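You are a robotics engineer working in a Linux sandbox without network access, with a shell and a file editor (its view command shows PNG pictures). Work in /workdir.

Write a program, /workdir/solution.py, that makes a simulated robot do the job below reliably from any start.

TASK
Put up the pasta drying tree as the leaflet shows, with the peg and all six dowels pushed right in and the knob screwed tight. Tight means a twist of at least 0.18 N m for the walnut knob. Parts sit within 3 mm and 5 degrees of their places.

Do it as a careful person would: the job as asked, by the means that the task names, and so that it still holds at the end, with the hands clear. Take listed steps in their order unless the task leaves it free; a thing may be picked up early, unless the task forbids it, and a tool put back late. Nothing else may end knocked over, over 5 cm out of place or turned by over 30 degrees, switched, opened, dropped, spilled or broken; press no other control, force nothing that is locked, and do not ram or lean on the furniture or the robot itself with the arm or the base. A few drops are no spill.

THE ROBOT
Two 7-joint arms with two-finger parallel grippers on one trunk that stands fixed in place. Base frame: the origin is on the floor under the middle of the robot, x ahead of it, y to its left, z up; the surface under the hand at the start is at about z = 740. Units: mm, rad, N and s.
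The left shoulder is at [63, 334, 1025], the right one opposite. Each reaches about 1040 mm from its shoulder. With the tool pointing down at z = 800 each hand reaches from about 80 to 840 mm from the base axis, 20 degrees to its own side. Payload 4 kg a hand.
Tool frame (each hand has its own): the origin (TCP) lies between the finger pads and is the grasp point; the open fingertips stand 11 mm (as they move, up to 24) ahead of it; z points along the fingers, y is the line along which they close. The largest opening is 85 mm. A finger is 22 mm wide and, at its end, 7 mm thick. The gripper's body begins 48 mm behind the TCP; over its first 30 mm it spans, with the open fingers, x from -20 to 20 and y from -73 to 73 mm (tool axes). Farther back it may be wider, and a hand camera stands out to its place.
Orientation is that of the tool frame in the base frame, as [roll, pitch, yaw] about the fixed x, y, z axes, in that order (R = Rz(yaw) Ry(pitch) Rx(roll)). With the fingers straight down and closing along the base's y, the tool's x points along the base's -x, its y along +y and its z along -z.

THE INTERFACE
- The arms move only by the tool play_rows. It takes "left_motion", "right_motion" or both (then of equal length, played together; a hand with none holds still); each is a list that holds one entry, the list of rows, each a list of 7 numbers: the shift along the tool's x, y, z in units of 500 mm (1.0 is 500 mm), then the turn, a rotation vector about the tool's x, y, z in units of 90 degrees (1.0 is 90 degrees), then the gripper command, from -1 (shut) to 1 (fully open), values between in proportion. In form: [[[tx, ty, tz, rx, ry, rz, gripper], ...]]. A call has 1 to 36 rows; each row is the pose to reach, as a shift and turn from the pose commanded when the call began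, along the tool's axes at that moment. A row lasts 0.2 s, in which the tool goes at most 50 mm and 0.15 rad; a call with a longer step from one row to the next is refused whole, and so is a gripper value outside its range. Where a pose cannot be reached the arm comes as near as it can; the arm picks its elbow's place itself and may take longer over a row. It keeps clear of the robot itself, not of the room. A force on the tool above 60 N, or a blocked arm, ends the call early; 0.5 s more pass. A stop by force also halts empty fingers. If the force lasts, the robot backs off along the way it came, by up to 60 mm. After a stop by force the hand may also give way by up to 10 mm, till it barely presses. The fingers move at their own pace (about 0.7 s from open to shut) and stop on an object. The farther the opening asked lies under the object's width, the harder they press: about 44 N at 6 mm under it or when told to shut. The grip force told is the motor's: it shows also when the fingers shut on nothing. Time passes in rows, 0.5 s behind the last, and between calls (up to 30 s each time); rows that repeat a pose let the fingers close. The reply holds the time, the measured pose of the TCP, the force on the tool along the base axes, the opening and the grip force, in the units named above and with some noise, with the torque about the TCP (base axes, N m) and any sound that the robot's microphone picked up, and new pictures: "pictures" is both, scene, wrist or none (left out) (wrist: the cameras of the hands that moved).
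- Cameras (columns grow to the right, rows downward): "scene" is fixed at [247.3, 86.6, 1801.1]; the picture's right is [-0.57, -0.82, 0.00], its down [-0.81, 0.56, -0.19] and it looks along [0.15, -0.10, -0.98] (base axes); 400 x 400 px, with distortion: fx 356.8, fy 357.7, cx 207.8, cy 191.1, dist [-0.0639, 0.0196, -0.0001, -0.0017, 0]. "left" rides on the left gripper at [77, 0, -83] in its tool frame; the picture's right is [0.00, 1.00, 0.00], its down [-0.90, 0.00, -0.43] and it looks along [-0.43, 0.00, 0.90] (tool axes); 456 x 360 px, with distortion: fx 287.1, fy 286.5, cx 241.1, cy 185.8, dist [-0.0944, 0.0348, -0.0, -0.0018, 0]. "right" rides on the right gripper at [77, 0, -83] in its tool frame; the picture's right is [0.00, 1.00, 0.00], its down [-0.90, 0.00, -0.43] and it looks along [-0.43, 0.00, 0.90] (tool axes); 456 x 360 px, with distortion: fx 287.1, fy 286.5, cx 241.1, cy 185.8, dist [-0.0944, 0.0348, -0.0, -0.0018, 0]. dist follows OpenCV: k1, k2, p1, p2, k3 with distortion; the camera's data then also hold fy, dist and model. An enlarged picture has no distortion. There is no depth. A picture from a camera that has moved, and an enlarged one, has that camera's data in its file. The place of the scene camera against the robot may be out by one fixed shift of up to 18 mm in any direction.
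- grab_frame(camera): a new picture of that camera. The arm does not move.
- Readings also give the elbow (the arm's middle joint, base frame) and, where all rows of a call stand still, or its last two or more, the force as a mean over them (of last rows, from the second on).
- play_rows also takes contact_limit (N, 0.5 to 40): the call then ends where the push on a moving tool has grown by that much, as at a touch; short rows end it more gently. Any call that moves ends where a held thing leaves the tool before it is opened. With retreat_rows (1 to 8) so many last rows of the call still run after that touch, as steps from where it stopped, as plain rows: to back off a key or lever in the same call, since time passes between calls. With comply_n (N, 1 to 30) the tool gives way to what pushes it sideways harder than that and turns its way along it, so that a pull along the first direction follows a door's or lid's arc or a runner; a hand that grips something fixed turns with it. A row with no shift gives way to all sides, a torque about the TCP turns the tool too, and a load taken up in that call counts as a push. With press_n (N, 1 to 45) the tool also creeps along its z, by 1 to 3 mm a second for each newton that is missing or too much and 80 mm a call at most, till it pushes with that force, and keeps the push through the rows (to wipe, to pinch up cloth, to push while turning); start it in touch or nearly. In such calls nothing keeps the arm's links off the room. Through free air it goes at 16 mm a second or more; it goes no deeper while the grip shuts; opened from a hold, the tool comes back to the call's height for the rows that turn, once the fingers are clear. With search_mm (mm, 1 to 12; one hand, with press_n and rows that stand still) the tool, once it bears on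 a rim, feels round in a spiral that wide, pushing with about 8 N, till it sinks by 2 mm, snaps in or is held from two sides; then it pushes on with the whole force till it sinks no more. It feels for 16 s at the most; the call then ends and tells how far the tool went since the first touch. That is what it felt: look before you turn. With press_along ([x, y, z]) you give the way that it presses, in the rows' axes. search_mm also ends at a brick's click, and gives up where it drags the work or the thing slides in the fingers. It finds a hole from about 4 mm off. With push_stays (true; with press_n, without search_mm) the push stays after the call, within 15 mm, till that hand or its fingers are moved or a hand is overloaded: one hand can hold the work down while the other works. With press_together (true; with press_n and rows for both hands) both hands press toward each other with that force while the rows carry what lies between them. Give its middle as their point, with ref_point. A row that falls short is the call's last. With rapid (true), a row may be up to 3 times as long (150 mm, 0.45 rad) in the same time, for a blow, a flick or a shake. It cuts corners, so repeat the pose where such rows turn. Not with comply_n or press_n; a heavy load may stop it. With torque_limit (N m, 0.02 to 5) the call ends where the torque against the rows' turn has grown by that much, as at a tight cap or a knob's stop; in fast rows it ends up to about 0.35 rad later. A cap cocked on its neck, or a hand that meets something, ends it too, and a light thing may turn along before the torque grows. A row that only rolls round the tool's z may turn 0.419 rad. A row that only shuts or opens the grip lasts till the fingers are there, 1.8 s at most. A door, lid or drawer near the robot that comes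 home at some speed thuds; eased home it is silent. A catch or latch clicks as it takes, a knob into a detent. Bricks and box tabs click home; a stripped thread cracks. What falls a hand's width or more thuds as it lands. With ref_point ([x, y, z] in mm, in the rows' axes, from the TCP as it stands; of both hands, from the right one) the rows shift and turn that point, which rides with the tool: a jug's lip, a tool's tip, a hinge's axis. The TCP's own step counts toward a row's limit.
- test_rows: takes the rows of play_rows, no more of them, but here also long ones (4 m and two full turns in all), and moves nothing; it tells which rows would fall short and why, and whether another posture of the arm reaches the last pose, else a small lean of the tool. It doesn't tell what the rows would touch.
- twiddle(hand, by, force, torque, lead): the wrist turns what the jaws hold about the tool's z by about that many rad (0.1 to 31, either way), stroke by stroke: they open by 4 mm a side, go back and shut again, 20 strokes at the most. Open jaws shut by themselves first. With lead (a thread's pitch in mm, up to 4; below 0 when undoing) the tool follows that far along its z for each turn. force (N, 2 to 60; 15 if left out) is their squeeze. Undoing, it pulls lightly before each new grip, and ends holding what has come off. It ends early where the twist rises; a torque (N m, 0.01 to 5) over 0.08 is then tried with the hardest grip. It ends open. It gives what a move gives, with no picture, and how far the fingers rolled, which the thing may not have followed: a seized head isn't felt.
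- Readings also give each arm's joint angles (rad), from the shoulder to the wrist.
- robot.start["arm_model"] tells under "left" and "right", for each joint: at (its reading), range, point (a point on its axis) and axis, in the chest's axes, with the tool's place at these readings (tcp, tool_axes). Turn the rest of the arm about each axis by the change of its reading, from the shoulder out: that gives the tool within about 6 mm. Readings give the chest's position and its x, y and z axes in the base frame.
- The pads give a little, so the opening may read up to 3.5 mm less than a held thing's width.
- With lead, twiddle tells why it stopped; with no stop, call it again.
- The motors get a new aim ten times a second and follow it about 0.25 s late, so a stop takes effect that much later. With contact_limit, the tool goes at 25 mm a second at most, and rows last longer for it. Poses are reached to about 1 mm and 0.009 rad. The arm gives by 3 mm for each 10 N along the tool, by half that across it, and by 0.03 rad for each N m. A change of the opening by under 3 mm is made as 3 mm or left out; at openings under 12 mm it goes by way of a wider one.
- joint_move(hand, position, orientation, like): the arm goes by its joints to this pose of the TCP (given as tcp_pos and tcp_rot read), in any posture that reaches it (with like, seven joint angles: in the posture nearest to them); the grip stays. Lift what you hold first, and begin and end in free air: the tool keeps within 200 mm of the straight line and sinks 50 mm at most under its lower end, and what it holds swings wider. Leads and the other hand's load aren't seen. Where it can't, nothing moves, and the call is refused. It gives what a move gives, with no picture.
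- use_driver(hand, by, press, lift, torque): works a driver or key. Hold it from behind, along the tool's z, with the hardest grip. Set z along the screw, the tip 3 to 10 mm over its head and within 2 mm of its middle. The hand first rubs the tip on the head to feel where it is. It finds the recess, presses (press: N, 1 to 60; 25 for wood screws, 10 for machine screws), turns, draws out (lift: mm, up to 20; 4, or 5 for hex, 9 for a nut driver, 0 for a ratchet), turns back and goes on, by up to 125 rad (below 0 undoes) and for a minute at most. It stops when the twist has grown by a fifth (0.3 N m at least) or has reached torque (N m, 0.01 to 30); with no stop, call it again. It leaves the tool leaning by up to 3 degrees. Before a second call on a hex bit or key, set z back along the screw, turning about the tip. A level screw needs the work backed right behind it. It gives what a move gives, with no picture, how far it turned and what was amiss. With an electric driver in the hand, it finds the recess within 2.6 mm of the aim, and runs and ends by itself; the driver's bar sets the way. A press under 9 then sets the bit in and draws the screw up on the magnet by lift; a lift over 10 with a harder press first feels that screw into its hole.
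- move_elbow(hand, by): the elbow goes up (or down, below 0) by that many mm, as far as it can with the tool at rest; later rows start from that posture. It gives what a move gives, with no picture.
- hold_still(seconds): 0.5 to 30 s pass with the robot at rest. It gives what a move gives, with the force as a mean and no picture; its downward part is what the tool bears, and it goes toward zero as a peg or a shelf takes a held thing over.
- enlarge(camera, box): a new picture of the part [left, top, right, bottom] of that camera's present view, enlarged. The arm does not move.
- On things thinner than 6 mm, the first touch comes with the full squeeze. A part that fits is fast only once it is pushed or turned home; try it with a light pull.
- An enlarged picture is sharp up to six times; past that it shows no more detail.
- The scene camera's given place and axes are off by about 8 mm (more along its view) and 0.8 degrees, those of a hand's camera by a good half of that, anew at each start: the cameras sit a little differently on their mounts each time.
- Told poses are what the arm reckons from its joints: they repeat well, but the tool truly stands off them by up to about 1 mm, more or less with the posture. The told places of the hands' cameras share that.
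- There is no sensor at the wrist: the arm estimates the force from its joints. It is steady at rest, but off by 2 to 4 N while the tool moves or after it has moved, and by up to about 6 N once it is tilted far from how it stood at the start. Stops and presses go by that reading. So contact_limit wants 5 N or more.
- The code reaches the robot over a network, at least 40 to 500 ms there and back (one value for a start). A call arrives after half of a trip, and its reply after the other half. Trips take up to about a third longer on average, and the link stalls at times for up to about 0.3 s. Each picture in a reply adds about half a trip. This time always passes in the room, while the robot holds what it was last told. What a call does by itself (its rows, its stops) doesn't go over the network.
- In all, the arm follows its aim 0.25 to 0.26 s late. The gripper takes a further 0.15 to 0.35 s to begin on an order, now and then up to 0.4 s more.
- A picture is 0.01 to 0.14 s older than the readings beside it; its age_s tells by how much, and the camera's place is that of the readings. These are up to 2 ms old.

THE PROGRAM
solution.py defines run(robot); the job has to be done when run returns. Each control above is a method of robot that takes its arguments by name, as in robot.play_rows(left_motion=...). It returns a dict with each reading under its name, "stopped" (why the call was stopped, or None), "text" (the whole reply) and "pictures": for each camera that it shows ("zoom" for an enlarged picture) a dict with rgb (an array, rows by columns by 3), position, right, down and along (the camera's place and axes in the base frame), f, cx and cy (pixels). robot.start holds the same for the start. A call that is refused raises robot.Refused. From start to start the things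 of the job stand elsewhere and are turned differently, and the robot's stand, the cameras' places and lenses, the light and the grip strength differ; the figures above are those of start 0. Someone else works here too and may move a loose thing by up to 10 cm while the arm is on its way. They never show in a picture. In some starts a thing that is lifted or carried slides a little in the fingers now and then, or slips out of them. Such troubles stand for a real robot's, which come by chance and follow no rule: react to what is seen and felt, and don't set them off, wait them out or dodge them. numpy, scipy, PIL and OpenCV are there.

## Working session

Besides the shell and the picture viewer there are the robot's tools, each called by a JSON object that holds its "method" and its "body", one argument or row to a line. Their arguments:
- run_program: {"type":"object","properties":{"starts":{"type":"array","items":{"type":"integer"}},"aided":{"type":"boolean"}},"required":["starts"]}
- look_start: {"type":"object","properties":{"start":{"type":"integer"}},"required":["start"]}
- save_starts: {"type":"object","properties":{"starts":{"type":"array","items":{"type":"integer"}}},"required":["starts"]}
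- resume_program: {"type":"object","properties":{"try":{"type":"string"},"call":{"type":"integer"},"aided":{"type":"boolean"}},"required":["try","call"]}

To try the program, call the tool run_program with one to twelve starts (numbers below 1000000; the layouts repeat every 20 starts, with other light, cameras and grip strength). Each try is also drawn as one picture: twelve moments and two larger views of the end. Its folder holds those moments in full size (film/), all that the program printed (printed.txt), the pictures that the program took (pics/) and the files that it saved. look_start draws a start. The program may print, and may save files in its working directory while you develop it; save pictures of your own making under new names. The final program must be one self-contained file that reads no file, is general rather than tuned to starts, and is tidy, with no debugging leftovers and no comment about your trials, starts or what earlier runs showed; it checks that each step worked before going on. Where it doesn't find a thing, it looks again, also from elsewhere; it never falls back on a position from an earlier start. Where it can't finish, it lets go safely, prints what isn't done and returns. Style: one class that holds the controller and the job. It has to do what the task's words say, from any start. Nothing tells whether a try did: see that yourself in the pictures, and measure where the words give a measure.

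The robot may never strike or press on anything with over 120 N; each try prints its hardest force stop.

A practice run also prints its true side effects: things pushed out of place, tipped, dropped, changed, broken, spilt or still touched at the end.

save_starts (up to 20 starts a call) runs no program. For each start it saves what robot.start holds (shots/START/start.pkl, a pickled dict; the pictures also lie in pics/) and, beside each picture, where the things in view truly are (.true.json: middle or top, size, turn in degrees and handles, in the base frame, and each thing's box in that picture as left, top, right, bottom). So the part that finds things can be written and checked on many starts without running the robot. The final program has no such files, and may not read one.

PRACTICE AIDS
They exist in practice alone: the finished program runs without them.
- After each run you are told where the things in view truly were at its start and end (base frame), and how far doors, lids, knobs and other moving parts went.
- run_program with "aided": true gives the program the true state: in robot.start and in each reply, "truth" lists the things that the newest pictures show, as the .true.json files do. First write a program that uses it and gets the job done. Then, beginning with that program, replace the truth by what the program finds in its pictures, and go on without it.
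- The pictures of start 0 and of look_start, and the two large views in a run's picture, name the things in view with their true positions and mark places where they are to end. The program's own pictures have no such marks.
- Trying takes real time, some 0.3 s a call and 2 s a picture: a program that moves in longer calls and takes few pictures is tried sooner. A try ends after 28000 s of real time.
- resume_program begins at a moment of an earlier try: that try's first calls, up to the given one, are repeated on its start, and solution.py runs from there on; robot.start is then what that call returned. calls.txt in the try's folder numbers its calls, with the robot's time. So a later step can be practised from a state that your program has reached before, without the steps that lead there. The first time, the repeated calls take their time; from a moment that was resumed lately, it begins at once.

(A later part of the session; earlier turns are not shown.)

```bash
cd /workdir && sed -n 1,420p src/b_job.py
```

```text
# ---------------------------------------------------------------- the job

OTHER = {"left": "right", "right": "left"}
PARK = {"left": shift(290, 420, 1130) @ facing(120), "right": shift(290, -440, 1130) @ facing(-120)}
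LOOKOUTS = {hand: [shift(x, y, 1110) @ facing(heading, tilt) for x, y, heading, tilt in places] for hand, places in {
    "left": [(480, 330, 90, -14), (540, 230, 180, -28), (390, 250, 180, -14), (500, 180, 90, -14),
             (520, 420, 90, -14), (480, -20, 90, -14), (470, 330, 0, -12)],
    "right": [(390, -170, 180, -14), (540, -170, 180, -28), (450, -60, 0, -12), (560, -330, -90, -14),
              (400, -360, 180, -14), (500, -20, -90, -14), (450, -320, 0, -12)]}.items()}
EXITS = [(0, 0, 0), (50, 0, 0), (120, 0, 0), (0, 130, 0), (200, 0, 0), (80, 150, 0), (300, 0, 0), (150, 0, 0.2),
         (150, 0, -0.3)]
TRUNK = ball_chain((-30, 0, 600), (-30, 0, 1100), 150)
STACK = ["foot", "post", "peg", "head", "knob"]
DOWELS = [f"dowel {k}" for k in range(1, 7)]
ON_TABLE = [3, 3, 0.7, 0.004, 0.004, 0.1]
IN_FINGERS = [2.5, 0.6, 2.5, 0.008, 0.06, 0.008]
TREE_SPOT, PEG_HEADING, DOWEL_SIDE = np.array([470.0, -10.0]), 115.0, 105.0
ABOVE_DOWELS = [grip(sixth @ shift(z=19.3), 90, 0, 58, 0) for sixth in SIXTHS]
KNOB_TWIST = 0.27
GOOD_FIT = 0.4


def kind(name):
    return PARTS[name.split()[0]]


class DryingTree:
    """The controller and the job. A step that goes wrong raises RuntimeError, and is then tried anew."""

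    def __init__(self, robot):
        self.robot, self.reading = robot, robot.start
        self.lens, self.mount, self.table_tone = {}, {}, {}
        for hand in SIDE:
            picture = robot.start["pictures"][hand]
            axes = Rotation.from_matrix(np.c_[picture["right"], picture["down"], picture["along"]]).as_matrix()
            self.mount[hand] = inv(self.tool(hand)) @ frame(picture["position"], axes)
            self.lens[hand] = picture["f"], np.array([picture["cx"], picture["cy"]])
        self.asked = {hand: 85.0 for hand in SIDE}
        self.load = {hand: None for hand in SIDE}
        self.where, self.doubts = {}, {}
        self.tree = []
        self.backdrop = cKDTree([[2000.0, 0, 0]])
        self.way_out = {}
        self.pending = None

    # ------------------------------------------------------------ readings and plain moves

    def tool(self, hand):
        axes = Rotation.from_euler("xyz", self.reading[f"{hand}_tcp_rot"]).as_matrix()
        return frame(self.reading[f"{hand}_tcp_pos"], axes)

    def joints(self, hand):
        return np.array(self.reading[f"{hand}_joint angles"])

    def opening(self, hand):
        return self.reading[f"{hand}_opening"]

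    def force(self, hand):
        return np.array(self.reading[f"{hand}_wrist_force"])

    def order(self, control, **arguments):
        """Makes a call, keeps track of what the hands carry, and tells why the call stopped early, if it did."""
        self.reading = getattr(self.robot, control)(**arguments)
        for hand, load in self.load.items():
            if load:
                self.where[load.name] = self.tool(hand) @ load.pose
                if self.opening(hand) < 0.5 * load.width:
                    self.load[hand] = None
                    del self.where[load.name]
                    raise RuntimeError(f"the {load.name} has left the fingers")
        return self.reading["stopped"]

    def motion(self, hand, rows):
        """A hand's argument for rows of shifts (mm) and turns (rad) in its tool's axes."""
        rows = np.c_[np.array(rows) / ([500] * 3 + [np.pi / 2] * 3), [self.asked[hand] / 42.5 - 1] * len(rows)]
        return {f"{hand}_motion": [rows.tolist()]}

    def play(self, hand, rows, **options):
        return self.order("play_rows", **self.motion(hand, rows), **options)

    def glide(self, hand, pose, step=25.0, **options):
        """Goes straight to a pose."""
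        change = inv(self.tool(hand)) @ pose
        row = np.r_[change[:3, 3], rotvec(change)]
        count = min(35, int(max(norm(row[:3]) / step, norm(row[3:]) / 0.1)) + 1)
        return self.play(hand, np.minimum(np.arange(1, count + 2) / count, 1)[:, None] * row, **options)

    def set_fingers(self, hand, opening):
        self.asked[hand] = min(opening, 85.0)
        self.play(hand, np.zeros((2, 6)))

    # ------------------------------------------------------------ planned moves

    def wall(self):
        """How far to the left the arm may go."""
        return max(590, self.where["rest"][1, 3] + 300 if "rest" in self.where else 0)

    def posture(self, hand, pose, near=None):
        """The most comfortable joint angles for a pose, with their cost; None if it is out of reach."""
        found = []
        for swivel in range(-15, 80, 10):
            for joints, elbow in inverse(hand, pose, swivel):
                strain = np.clip(0.5 - (JOINT_RANGE - abs(joints)), 0, None)
                if strain.max() < 0.42:
                    cost = (((swivel - 25) / 60) ** 2 + 8 * strain @ strain + 5 * max(0.7 - abs(joints[3]), 0)
                            + 3 * max(0.4 - abs(joints[5]), 0) + max(elbow[1] + 100 - self.wall(), 0) / 10
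                            + 1.5 * max(abs(joints[4]) - 1.5, 0))
                    cost += 0 if near is None else 0.5 * ((joints - near) ** 2).sum()
                    found.append(Record(joints=joints, cost=cost))
        return min(found, key=lambda p: p.cost, default=None)

    def arm_balls(self, hand, joints, opening, tool=None):
        reckoned, elbow, wrist = forward(hand, joints)
        tool, balls = reckoned if tool is None else tool, hand_balls(opening)
        balls[:, :3] = moved(tool, balls[:, :3])
        balls = [balls, ball_chain((shoulder(hand) + elbow) / 2, elbow, 58), ball_chain(elbow, wrist, 52)]
        if self.load[hand]:
            skin = moved(tool @ self.load[hand].pose, kind(self.load[hand].name).skin)
            balls.append(np.c_[skin, np.zeros(len(skin))])
        return np.vstack(balls)

    def room(self, hand, bodies, skip=()):
        """The clearance of each of these sets of balls from all that is known, up to 60 mm."""
        balls = np.vstack(bodies)
        points, radii = balls[:, :3], balls[:, 3]
        gaps = np.min([points[:, 2] - TABLE, self.wall() - points[:, 1], 1000 - points[:, 0]], 0)
        clouds = [(EYE, self.backdrop)]
        carried = self.load[hand].name if self.load[hand] else None
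        clouds += [(pose, kind(name).cloud) for name, pose in self.where.items() if name not in (carried, *skip)]
        for pose, cloud in clouds:
            gaps = np.minimum(gaps, cloud.query(moved(inv(pose), points), distance_upper_bound=120)[0])
        other = OTHER[hand]
        near = np.vstack([TRUNK, self.arm_balls(other, self.joints(other), self.opening(other), self.tool(other))])
        gaps = np.minimum(gaps, (cdist(points, near[:, :3]) - near[:, 3]).min(1)) - radii
        return np.minimum(np.minimum.reduceat(gaps, np.cumsum([0] + [len(b) for b in bodies[:-1]])), 60)

    def burden(self, hand, poses, opening, skip=()):
        """How awkward these poses are for an arm; infinite if one is out of reach or touches something."""
        first = self.posture(hand, poses[0])
        postures = [first] + [first and self.posture(hand, pose, first.joints) for pose in poses[1:]]
        if None in postures:
            return np.inf
        room = self.room(hand, [self.arm_balls(hand, p.joints, opening) for p in postures], skip)
        return np.inf if room.min() < 0.5 else np.mean([p.cost for p in postures]) + 3 / room.min()

    def slack(self, hand, postures):
        """By how much a path through these joint angles keeps its distance; the ends may be closer."""
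        bodies, error = [], self.tool(hand)[:3, 3] - forward(hand, postures[0])[0][:3, 3]
        for a, b in zip(postures[:-1], postures[1:]):
            leg = np.linspace(a, b, int(abs(b - a).max() / 0.07) + 6)
            tools = [frame(e) @ forward(hand, joints)[0] for joints, e in zip(leg, np.linspace(error, 0, len(leg)))]
            heights, error = np.array(tools)[:, 2, 3], 0 * error
            if heights.min() < heights[[0, -1]].min() - 40:
                return -np.inf
            bodies += [self.arm_balls(hand, joints, self.opening(hand), tool) for joints, tool in zip(leg, tools)]
        room = self.room(hand, bodies)
        track = np.array([body[0, :3] for body in bodies])
        from_ends = [room[k] - 3 + 0.12 * norm(track - track[k], axis=1) for k in (0, -1)]
        return (room - np.min([*from_ends, 0 * room + 22], 0)).min()

    def routes(self, hand, pose):
        """Free ways to a pose, as lists of stops with their joint angles, the plainest first."""
        start, goal, spare = self.tool(hand), self.posture(hand, pose), []
        exits = [[[shift(*inwards * (shoulder(hand) - end[:3, 3])[:2], up) @ end @ shift(z=-back)] * (up + back > 0)
                  for up, back, inwards in EXITS] for end in (start, pose)]
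        routes = [exits[0][a] + exits[1][b] + [pose] for a, b in sorted(np.ndindex(len(EXITS), len(EXITS)), key=sum)]
        lifted = [route for route in routes if len(route) == 3]
        routes += [[a, between(a, b, 0.5), b, c] for a, b, c in lifted] + [[a, PARK[hand], b, c] for a, b, c in lifted]
        for route in routes if goal else []:
            postures = [self.posture(hand, stop, goal.joints if gap(stop, pose)[1] < 1 else self.joints(hand))
                        for stop in route[:-1]] + [goal]
            if None not in postures and all(abs(p.joints[3]) > 0.62 for p in postures[:-1]):
                postures = [self.joints(hand)] + [p.joints for p in postures]
                stops = [(stop if joints is b else forward(hand, joints)[0], joints)
                         for a, b, stop in zip(postures, postures[1:], route) for joints in stages(hand, a, b)]
                slack = self.slack(hand, postures)
                if slack >= 0 and len(stops) == len(route):
                    yield stops
                elif slack > -14:
                    spare.append((len(stops) - min(slack, 0), stops))
        if goal and min(start[2, 3], pose[2, 3]) > 1090 and not self.load[hand]:
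            yield [(pose, goal.joints)]
        yield from (stops for _, stops in sorted(spare, key=lambda option: option[0]))

    def jump(self, hand, pose, joints, splits=2):
        """Moves by the joints, in shorter stages if need be; tells whether the arm agreed to."""
        try:
            stopped = self.order("joint_move", hand=hand, position=pose[:3, 3].tolist(), like=joints.tolist(),
                                 orientation=Rotation.from_matrix(pose[:3, :3]).as_euler("xyz").tolist())
        except self.robot.Refused:
            halfway = (self.joints(hand) + joints) / 2
            return (splits > 0 and self.slack(hand, [self.joints(hand), joints]) > -8
                    and self.jump(hand, forward(hand, halfway)[0], halfway, splits - 1)
                    and self.jump(hand, pose, joints, splits - 1))
        if stopped:
            raise RuntimeError(f"the {hand} hand was stopped on its way: {stopped}")
        return True

    def travel(self, hand, pose):
        """Goes to a pose by the joints, over whatever is in the way."""
        for _ in range(4):
            start = self.tool(hand)
            if max(gap(start, pose)) < 2:
                return
            for route in islice(self.routes(hand, pose), 12):
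                if all(self.jump(hand, *stop) for stop in route):
                    return
                if max(gap(start, self.tool(hand))) > 2:
                    break
            else:
                break
        raise RuntimeError(f"the {hand} hand finds no free way")

    def park(self, hand):
        self.travel(hand, PARK[hand])

    # ------------------------------------------------------------ seeing

    def look(self, hand, points=None):
        """A picture of a hand's camera, enlarged on these points."""
        self.order("hold_still", seconds=0.5)
        tool, size = self.tool(hand), np.array([WIDTH, HEIGHT])
        view = Record(hand=hand, tool=tool, camera=tool @ self.mount[hand], f=self.lens[hand][0],
                      centre=self.lens[hand][1], fingers=placed(fingers(self.opening(hand)), tool))
        box = np.r_[0, 0, size]
        if points is not None:
            uv = np.clip(pixels(view, points), 0, size)
            span = np.clip(((np.ptp(uv, axis=0) + 24) / size).max(), 0.2, 1) * size
            corner = np.clip((uv.min(0) + uv.max(0) - span) / 2, 0, size - span)
            box = np.r_[corner, corner + span]
        picture = self.robot.enlarge(camera=hand, box=box.round().astype(int).tolist())["pictures"]["zoom"]
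        rgb = np.zeros((HEIGHT, WIDTH, 3), np.float32)
        rgb[:picture["rgb"].shape[0], :picture["rgb"].shape[1]] = picture["rgb"][:HEIGHT, :WIDTH]
        view.f, view.centre = picture["f"], np.array([picture["cx"], picture["cy"]])
        view.smooth, view.tones = cv2.GaussianBlur(rgb, (0, 0), 0.7), tones(rgb)
        view.blind = grown(silhouette(view, view.fingers), 11)
        if hand not in self.table_tone:
            ground = on_level(view, np.dstack(np.meshgrid(range(WIDTH), range(HEIGHT))), TABLE)
            self.table_tone[hand] = np.median(view.tones[~view.blind & (abs(ground[..., 0] - 500) < 140)], 0)
        view.tones -= self.table_tone[hand]
        return view

    def body(self, name):
        return placed(kind(name).shape, self.where[name])

    def surroundings(self, name, view):
        """What may hide a part in a view."""
        other = OTHER[view.hand]
        near = [n for n, pose in self.where.items()
                if n not in (name, "rest") and (n in self.tree or any(x and x.name == n for x in self.load.values()))]
        return [self.body(n) for n in near] + [placed(fingers(self.opening(other)), self.tool(other))]

    def refit(self, name, view, spread, pivot, starts=None):
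        """Measures a part anew, near where it is thought to be; tells whether it was there."""
        found = max((fit(kind(name).shape, [view], start, spread, pivot, self.surroundings(name, view))
                     for start in starts or [self.where[name]]), key=lambda result: result.support)
        if found.score > GOOD_FIT:
            self.where[name] = found.pose
        return found.score > GOOD_FIT

    def middle(self, name):
        return moved(self.where[name], kind(name).middle)

    def sightings(self, view, name):
        """The patches of a picture that look like a loose part, each with its likely poses."""
        part, found = kind(name), []
        rest = material(view, "wood") & name.startswith("dowel")
        ground = material(view, "table") | material(view, "marble") | view.blind | rest
        tree = silhouette(view, [s for n in self.tree[1:] if name != "foot" for s in self.body(n)])
        for strictness in (0, 1, -1):
            for blob in blobs(view, material(view, part.colour, strictness), TABLE + 16):
                if (blob.whole and part.length[0] < blob.length < part.length[1]
                        and part.width[0] < blob.width < part.width[1]
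                        and self.backdrop.query(blob.middle)[0] > 25 and tree[blob.patch].mean() < 0.3
                        and all(norm(blob.middle - other.middle) > 12 for other in found)):
                    around = grown(blob.patch, 15) & ~grown(blob.patch, 7)
                    blob.guesses = guesses(view, blob, part, TABLE + 16 * (rest[around].mean() > 0.15))
                    if ground[around].mean() > 0.6 and blob.guesses[0].overlap > 0.5:
                        found.append(blob)
        return sorted(found, key=lambda blob: -blob.guesses[0].overlap)

    def note_backdrop(self, view):
        """Takes pale things at the back, such as the leaflet, for walls that lean away from their near edges."""
        for blob in blobs(view, material(view, "marble"), TABLE):
            if blob.length > 200 or not blob.whole and blob.edge[:, 0].max() > 820:
                edge = blob.edge[(blob.edge[:, 0] > 600) & (blob.edge[:, 0] < 1000)]
                strips = edge[:, 1] // 12
                near = [edge[strips == strip][edge[strips == strip, 0].argmin()] for strip in set(strips)]
                wall = [(x + 0.45 * h, y, TABLE + h) for x, y in near for h in range(0, 290, 12)]
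                self.backdrop = cKDTree(np.vstack([self.backdrop.data, *wall]))

    def note_parts(self, view, names):
        """Notes roughly where these loose parts lie; tells which of them were seen."""
        seen = set()
        for group in {name.split()[0] for name in names}:
            wanted = sorted(name for name in names if name.startswith(group))
            others = [self.middle(n) for n in self.where if n.startswith(group) and n not in wanted + self.tree]
            found = [b for b in self.sightings(view, group) if all(norm((b.middle - m)[:2]) > 20 for m in others)]
            for name, blob in zip(wanted, found):
                self.where[name] = blob.guesses[0].pose
                self.doubts[name] = [guess.pose for guess in blob.guesses[1:3]]
                seen.add(name)
        return seen

    def tour(self, hand, near=None):
        """Pictures from one lookout after another; if a point is given, those that look towards it come first."""
        def distance(lookout):
            return 0 if near is None else norm(moved(lookout @ self.mount[hand], [0, 0, 450])[:2] - near[:2])

        self.set_fingers(hand, 85)
        for lookout in sorted(LOOKOUTS[hand], key=distance):
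            if next(self.routes(hand, lookout), None):
                self.travel(hand, lookout)
                yield self.look(hand)

    def search(self, hand, names, near=None):
        """Looks from one place after another till these loose parts are seen, and forgets those that are not."""
        missing = {name for name in names if name not in self.tree}
        for count, view in enumerate(self.tour(hand, near) if missing else []):
            if not self.tree:
                self.note_backdrop(view)
            missing -= self.note_parts(view, missing)
            if not missing and (count or near is not None):
                break
        self.where = {name: pose for name, pose in self.where.items() if name not in missing}

    def survey(self):
        for hand, names in (("left", ["rest", *DOWELS]), ("right", STACK)):
            self.search(hand, names)
            self.park(hand)

    def find(self, hand, name):
        """Looks for a part that is not where it was."""
        last = name if name in self.where else "foot"
        self.search(hand, ["rest", *DOWELS] if name in DOWELS else [name],
                    self.middle(last) if last in self.where else None)
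        if name not in self.where:
            raise RuntimeError(f"the {name} is not to be seen")

    def viewpoint(self, hand, target, heading, tilt, distance):
        """The tool's pose that puts a point in the middle of the picture."""
        camera = facing(heading, tilt) @ self.mount[hand]
        return frame(target - distance * camera[:3, 2] - camera[:3, 3], facing(heading, tilt))

    def measure(self, hand, name):
        """Measures a loose part that is in view, roughly where it is thought to be."""
        part, middle = kind(name), self.middle(name)
        view = self.look(hand, np.vstack([extent(self.body(name)) + d for d in ([12, 12, 0], [-12, -12, 0])]))
        starts = [self.where[name], *self.doubts.pop(name, [])]
        for blob in self.sightings(view, name):
            if norm((blob.middle - middle)[:2]) < 18:
                starts += [guess.pose for guess in blob.guesses[:3]]
        if name == "post":
            starts = [start @ roll for start in starts for roll in SIXTHS[:3]]
        if name == "head":
            starts += [starts[0] @ turn("z", angle) for angle in (15, 30, 45)]
        return self.refit(name, view, ON_TABLE, frame(middle), starts) and self.coloured(name, view)

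    def coloured(self, name, view):
        """Whether the picture has the part's colour where the part is thought to be."""
        drawn = (silhouette(view, self.body(name)) > 0) & ~view.blind
        return drawn.any() and material(view, kind(name).colour, -1)[drawn].mean() > 0.4

    def measure_foot(self, view, spread):
        """Measures the bare foot in a view, with any heading; tells whether it was there."""
        pose = self.where["foot"]
        pose = fit(FOOT[:1], [view], pose, [spread, spread, spread, 0.008, 0.008, 0.001], pose).pose
        starts = [pose @ turn("z", angle) for angle in (0, 15, -15, 30)]
        found = max((fit(FOOT[:4], [view], start, [1.5, 1.5, 2, 0.01, 0.01, 0.12], start @ shift(z=26))
                     for start in starts), key=lambda result: result.support)
        self.where["foot"] = found.pose
        return found.score > 0.6

    def calibrate(self, hand):
        """Looks at the foot from several sides. That gives the camera's true place on the hand, and the
        foot's pose with the way of its cross hole."""
        if "foot" not in self.where:
            self.find(hand, "foot")
        sights = []
        for heading, tilts in ((10, (15, 0)), (-70, (15, 0)), (-160, (-40, -25)), (-240, (5, -15, -30))):
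            poses = [self.viewpoint(hand, self.middle("foot"), -heading * SIDE[hand], t, 240) for t in tilts]
            poses = [pose for pose in poses if self.burden(hand, [pose, shift(z=-15) @ pose], 85) < 2.5]
            if poses:
                self.travel(hand, poses[0])
                view = self.look(hand, extent(self.body("foot")))
                if not self.measure_foot(view, 9):
                    del self.where["foot"]
                    raise RuntimeError("the foot is not where it was seen")
                sights.append((view, self.where["foot"]))

        def misfit(x):
            socket = shift(x[6], x[7], TABLE + 40) @ turn("z", x[8])
            errors = [inv(socket) @ view.camera @ twist(x[:6]) @ inv(view.camera) @ pose @ shift(z=40)
                      for view, pose in sights]
            return np.concatenate([x[:3] / 25, x[3:6] * 40] + [np.r_[e[:3, 3], 100 * rotvec(e)] for e in errors])

        last = sights[-1][1]
        sights = [(view, pose @ min(SIXTHS, key=lambda s: gap(pose @ s, last)[1])) for view, pose in sights]
        solved = least_squares(misfit, np.r_[np.zeros(6), last[:2, 3], bearing(last[:3, 0])])
        if len(sights) < 3 or abs(solved.fun[6:]).max() > 1.3:
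            raise RuntimeError("the views of the foot disagree")
        hole = max(SIXTHS[:3], key=lambda s: sum(
            fit(FOOT, [view], pose @ s, [0.2, 0.2, 0.2, 0.002, 0.002, 0.005], pose).support for view, pose in sights))
        self.mount[hand] = self.mount[hand] @ twist(solved.x[:6])
        self.where["foot"] = shift(*solved.x[6:8], TABLE) @ turn("z", solved.x[8]) @ hole

    def move_tree(self, change):
        for name in self.tree:
            self.where[name] = change @ self.where[name]

    def refit_tree(self, name, view, spread, pivot):
        """Measures one part of the tree anew; the others go with it."""
        before = self.where[name]
        if not self.refit(name, view, spread, frame(pivot)):
            raise RuntimeError(f"the {name} is not where it was")
        self.where[name], change = before, self.where[name] @ inv(before)
        self.move_tree(change)

    def find_tree(self):
        """Measures the tree anew from high above, wherever it stands and however it is turned."""
```

```bash
cd /workdir && sed -n 420,700p src/b_job.py
```

```text
        """Measures the tree anew from high above, wherever it stands and however it is turned."""
        hand, before = "left" if self.load["right"] else "right", self.where["foot"]
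        shape = [s for name in self.tree for s in placed(self.body(name), inv(before))]
        for wide in self.tour(hand, self.middle("foot")):
            pose = frame(disc(wide, material(wide, "marble"), TABLE + 26, 80) - self.middle("foot")) @ before
            uv = pixels(wide, extent(placed(FOOT, pose)))
            if (uv < 0).any() or (uv > [WIDTH, HEIGHT]).any() or norm((wide.camera - pose)[:2, 3]) < 90:
                continue
            close = self.look(hand, extent(placed(FOOT, pose)))
            pose = fit(FOOT[:1], [close], pose, [6, 6, 1, 0.004, 0.004, 0.001], pose).pose
            found = max((fit(shape, [wide, close], pose @ turn("z", angle), [1, 1, 0.7, 0.003, 0.003, 0.08], pose)
                         for angle in range(0, 360, 15)),
                        key=lambda result: result.support - gap(result.pose, before)[1] / 100)
            if found.score > GOOD_FIT:
                self.move_tree(shift(*found.pose[:2, 3], TABLE) @ turn("z", bearing(found.pose[:3, 0])) @ inv(before))
                return self.park(hand)
        raise RuntimeError("the foot is not to be seen")

    # ------------------------------------------------------------ handling

    def pick(self, hand, name, ends, grips):
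        """Takes a loose part with one of these grips that also suits one of its end poses."""
        for _ in range(5):
            if name not in self.where:
                self.find(hand, name)
            hold = self.choose_grip(hand, name, ends, grips)
            if not hold:
                raise RuntimeError(f"there is no way to grip the {name}")
            self.set_fingers(hand, hold.opening)
            self.travel(hand, shift(z=60) @ self.where[name] @ hold.pose)
            if not self.measure(hand, name):
                self.find(hand, name)
                continue
            hold = self.choose_grip(hand, name, ends, grips, near=self.tool(hand))
            if hold and gap(self.tool(hand), self.where[name] @ hold.pose)[1] < 25 and self.take(hand, name, hold):
                return
        raise RuntimeError(f"the {name} could not be taken")

    def take(self, hand, name, hold):
        """Comes down on a part, makes sure that it is still there, grips it and lifts it; tells whether that worked."""
        goal = self.where[name] @ hold.pose
        self.asked[hand], self.way_out[hand] = hold.opening, shift(z=45) @ goal
        self.glide(hand, shift(z=45) @ goal)
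        self.glide(hand, goal, step=5, contact_limit=8)
        if gap(self.tool(hand), goal)[0] < 4:
            view = self.look(hand, extent(self.body(name)))
            if (self.refit(name, view, [1, 1, 0.7, 0.004, 0.004, 0.015], frame(self.middle(name)))
                    and self.coloured(name, view)):
                origin = self.where[name]
                if gap(self.tool(hand), origin @ hold.pose)[0] > 0.8:
                    self.glide(hand, origin @ hold.pose)
                self.set_fingers(hand, 0)
                if -4.5 < self.opening(hand) - hold.width < 2:
                    self.load[hand] = Record(name=name, pose=inv(self.tool(hand)) @ origin, width=hold.width,
                                             origin=origin)
                else:
                    self.set_fingers(hand, hold.opening)
        self.glide(hand, shift(z=30 if self.load[hand] else 60) @ self.tool(hand))
        del self.way_out[hand]
        return self.load[hand] is not None

    def grip_options(self, hand, name, lie, grips):
        """The ways in which an arm can grip a part that lies so, the easiest first."""
        options = []
        for pose in [lie, lie @ FLIP] if name in DOWELS else [lie]:
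            for hold in grips:
                tool = pose @ hold.pose
                for play in (20, 11) if abs(tool[2, 1]) < 0.15 and tool[2, 2] < -0.5 else ():
                    cost = self.burden(hand, [tool, shift(z=60) @ tool], hold.width + play, [name]) + 6 / play
                    if cost < np.inf:
                        cost += min(self.burden(hand, [shift(z=z) @ tool for z in (150, 240)], hold.width + play), 3)
                    options.append(Record(**vars(hold), lie=pose, opening=hold.width + play, cost=cost + hold.toll))
        return sorted((option for option in options if option.cost < np.inf), key=lambda option: option.cost)

    def choose_grip(self, hand, name, ends, grips, near=None):
        options = self.grip_options(hand, name, self.where[name], grips)
        for hold in options:
            hold.cost += min(self.burden(hand, [end @ hold.pose], hold.width, [name, *self.tree]) for end in ends)
            hold.cost += 0 if near is None else gap(hold.lie @ hold.pose, near)[1] / 30
        hold = min(options, key=lambda option: option.cost, default=None)
        if hold and hold.cost < np.inf:
            self.where[name] = hold.lie
            return hold

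    def carry(self, hand, name, ends, grips):
        """Moves a loose part to whichever of these poses suits the arm."""
        self.pick(hand, name, ends, grips)
        load = self.load[hand]
        self.put_down(hand, min(ends, key=lambda end: gap(end, load.origin)[1] / 200 + self.burden(
            hand, [end @ inv(load.pose), shift(z=25) @ end @ inv(load.pose)], load.width + 16)))

    def relay(self, hand, name, shun=()):
        """Lays a part at a free place, so turned that this hand can grip it well for its joint."""
        part, lie = kind(name), self.where[name]
        lie = shift(*-self.middle(name)[:2], TABLE - extent(self.body(name))[:, 2].min()) @ lie
        others = [moved(pose, kind(n).skin) for n, pose in self.where.items() if n != name]
        others = cKDTree(np.vstack([*others, *shun, self.backdrop.data]))

        def crowding(end):
            return (max(70 - others.query(moved(end, part.skin))[0].min(), 0) / 20
                    + norm((moved(end, part.middle) - self.middle(name))[:2]) / 400)

        ends = []
        for heading in range(0, 360, 30):
            end = min((shift(x, y * SIDE[hand]) @ turn("z", heading) @ lie
                       for x in range(400, 601, 40) for y in range(60, 421, 40)), key=crowding)
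            ends += [(hold.cost + crowding(end), end) for hold in self.grip_options(hand, name, end, part.grips)[:1]]
        ends = [end for _, end in sorted(ends, key=lambda option: option[0])[:4]]
        for carrier in (hand, OTHER[hand]) if ends else ():
            if self.choose_grip(carrier, name, ends, part.spare):
                self.park(OTHER[carrier])
                self.carry(carrier, name, ends, part.spare)
                return self.park(carrier)
        raise RuntimeError(f"there is no way to grip the {name}")

    def lay_ready(self, hand, name):
        """Makes sure that a part lies where and how a hand can grip it for its joint."""
        if name not in self.where:
            self.find(hand, name)
        if not any(hold.cost < 10 for hold in self.grip_options(hand, name, self.where[name], kind(name).grips)):
            self.relay(hand, name)

    def regard(self, hand, view):
        """Measures how the held part sits in the fingers."""
        load = self.load[hand]
        pivot = view.tool @ shift(z=fingertip(load.width) - 10)
        if not (self.refit(load.name, view, IN_FINGERS, pivot)
                or self.refit(load.name, view, 4 * np.array(IN_FINGERS), pivot)):
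            raise RuntimeError(f"the {load.name} is not to be seen in the fingers")
        load.pose = inv(view.tool) @ self.where[load.name]

    def let_go(self, hand):
        """Opens the fingers and draws them back."""
        width, self.load[hand] = self.opening(hand), None
        self.way_out[hand] = self.tool(hand) @ shift(z=-45)
        self.set_fingers(hand, width + 16)
        self.glide(hand, self.way_out.pop(hand))

    def put_down(self, hand, pose):
        goal = pose @ inv(self.load[hand].pose)
        if max(gap(self.tool(hand), shift(z=25) @ goal)) > 8:
            self.travel(hand, shift(z=25) @ goal)
        self.glide(hand, shift(z=12) @ goal)
        self.glide(hand, shift(z=-0.5) @ goal, step=3, contact_limit=10)
        self.let_go(hand)

    def hold_tree(self, hand, pose, width):
        """Comes along the fingers to this pose on the tree and grips it."""
        self.way_out[hand] = pose @ shift(z=-45)
        self.glide(hand, pose @ shift(z=-35))
        self.glide(hand, pose, step=5, contact_limit=8)
        if gap(self.tool(hand), pose)[0] < 4:
            self.set_fingers(hand, 0)
        if not -4.5 < self.opening(hand) - width < 2.5:
            raise RuntimeError(f"the {hand} hand has no hold on the tree")

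    def free_hands(self):
        """Takes the hands out of the work, straight up, and parks them."""
        for hand in sorted(self.way_out, key=lambda h: not self.load[h]):
            if not self.load[hand]:
                self.set_fingers(hand, self.opening(hand) + 16)
            self.glide(hand, self.way_out.pop(hand), step=5, contact_limit=25)
        for hand in SIDE:
            if self.tool(hand)[2, 3] < 1100:
                self.glide(hand, shift(z=1110 - self.tool(hand)[2, 3]) @ self.tool(hand))
            self.park(hand)

    def put_back(self):
        for hand in SIDE:
            if self.load[hand]:
                self.put_down(hand, self.load[hand].origin)
                self.park(hand)

    # ------------------------------------------------------------ joining

    def mouths(self, name):
        """The frames of the holes that a part may go into, on its host; z is the way in."""
        if name == "post":
            return "foot", [half @ shift(z=66) @ FLIP for half in HALVES]
        if name == "peg":
            far = abs(wrapped(bearing(self.where["foot"][:3, 0]) - PEG_HEADING)) > 90
            return "foot", [HALVES[int(far)] @ shift(-15.5, 0, 47) @ ACROSS]
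        if name == "head":
            return "post", [sixth @ shift(z=215.5) @ FLIP for sixth in SIXTHS]
        if name == "knob":
            return "head", [sixth @ shift(z=38) @ FLIP for sixth in SIXTHS]
        return "head", [self.face()]

    def face(self):
        """The mouth of the hole in the head that is being worked on. The holes are filled anticlockwise."""
        faces = [sixth @ shift(-29, 0, 13) @ ACROSS for sixth in SIXTHS]
        dowels = [moved(inv(self.where["head"]), self.middle(name)) for name in self.tree if name in DOWELS]
        if dowels:
            return faces[(round(bearing(-dowels[-1]) / 60) + (not self.pending)) % 6]
        return min(faces, key=lambda face: abs(self.askew(face)))

    def askew(self, face):
        """By how much the tree has to turn for this hole to look towards the left hand."""
        return wrapped(DOWEL_SIDE - bearing(-(self.where["head"] @ face)[:3, 2]))

    def seats(self, name):
        host, mouths = self.mouths(name)
        return [self.where[host] @ mouth @ shift(z=kind(name).depth) @ inv(kind(name).lead) for mouth in mouths]

    def hole(self, joint):
        return self.where[joint.host] @ joint.mouth

    def depth(self, joint):
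        return (inv(self.hole(joint)) @ self.where[joint.name] @ kind(joint.name).lead)[2, 3]

    def inserted(self, joint, depth):
        """The tool's pose that holds the part in line with its hole, at this depth."""
        return self.hole(joint) @ shift(z=depth) @ inv(self.load[joint.hand].pose @ kind(joint.name).lead)

    def watch(self, joint, back):
        """Measures the held part and its hole in one picture, which reaches so far back from the mouth."""
        hole = self.hole(joint)
        view = self.look(joint.hand, moved(hole, [(x, y, z) for x in (-24, 24) for y in (-24, 24) for z in (-back, 30)]))
        self.regard(joint.hand, view)
        self.refit_tree(joint.host, view, [1.5, 1.5, 1, 0.006, 0.006, 0.03], hole[:3, 3])

    def bring(self, hand, name, standoff, aside=0.0):
        """Takes a part and brings it before its hole, a little aside so that the camera sees both."""
        self.pick(hand, name, self.seats(name), kind(name).grips)
        host, mouths = self.mouths(name)
        joints = [Record(hand=hand, name=name, host=host, mouth=m, standoff=standoff, aside=aside) for m in mouths]
        joint = min(joints, key=lambda j: self.burden(
            hand, [self.inserted(j, -standoff), self.inserted(j, kind(name).depth)], self.load[hand].width, self.tree))
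        self.travel(hand, self.inserted(joint, -standoff - 15) @ shift(x=-aside))
        return joint

    def line_up(self, joint):
        hand, aside = joint.hand, shift(x=-joint.aside)
        for _ in range(4):
            self.glide(hand, self.inserted(joint, -joint.standoff) @ aside)
            self.watch(joint, joint.standoff + 40)
            distance, angle = gap(self.tool(hand), self.inserted(joint, -joint.standoff) @ aside)
            if distance < 3 and angle < 2:
                self.glide(hand, self.inserted(joint, -joint.standoff))
                self.way_out[hand] = self.inserted(joint, -joint.standoff - 15)
                return
        raise RuntimeError(f"the {joint.name} does not come in line")

    def press(self, joint, force, rows=np.zeros((4, 6))):
        way = self.tool(joint.hand)[:3, :3].T @ self.hole(joint)[:3, 2]
        self.play(joint.hand, rows, press_n=force, press_along=way.tolist())

    def push_in(self, joint, forces):
        """Pushes the held part into its hole, harder and harder, till it is seen to be home."""
        home = kind(joint.name).depth
        self.line_up(joint)
        self.glide(joint.hand, self.inserted(joint, home + 2), step=3, contact_limit=forces[0] + 4)
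        for force in forces:
            self.press(joint, force)
            self.watch(joint, 50)
            if self.depth(joint) > home - 0.8 or self.depth(joint) < 4:
                break
        depth = self.depth(joint)
        self.press(joint, 1, np.zeros((8, 6)))
        if depth < home - 1.5:
            raise RuntimeError(f"the {joint.name} does not go right in")
        self.joined(joint)
        self.let_go(joint.hand)

    def joined(self, joint):
        self.load[joint.hand] = None
        self.where[joint.name] = self.hole(joint) @ shift(z=kind(joint.name).depth) @ inv(kind(joint.name).lead)
        self.tree.append(joint.name)

    def squeeze(self, force, shifts):
        """Presses the hands towards each other while each shifts by so much; tells where they then are."""
        motions = {}
        for hand, way in zip(SIDE, shifts):
            row = np.r_[self.tool(hand)[:3, :3].T @ way, 0, 0, 0]
            motions.update(self.motion(hand, np.outer([0.4, 0.8, 1, 1, 1, 1], row)))
        if self.order("play_rows", **motions, press_n=force, press_together=True, ref_point=[0, 0, 0]):
            raise RuntimeError(f"the hands were stopped: {self.reading['stopped']}")
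        return np.array([self.tool(hand)[:3, 3] for hand in SIDE])

    def squeeze_in(self, joint, depth, force, limit):
        """Presses a dowel, now so deep, into the braced head; tells whether it was felt to come home.
```

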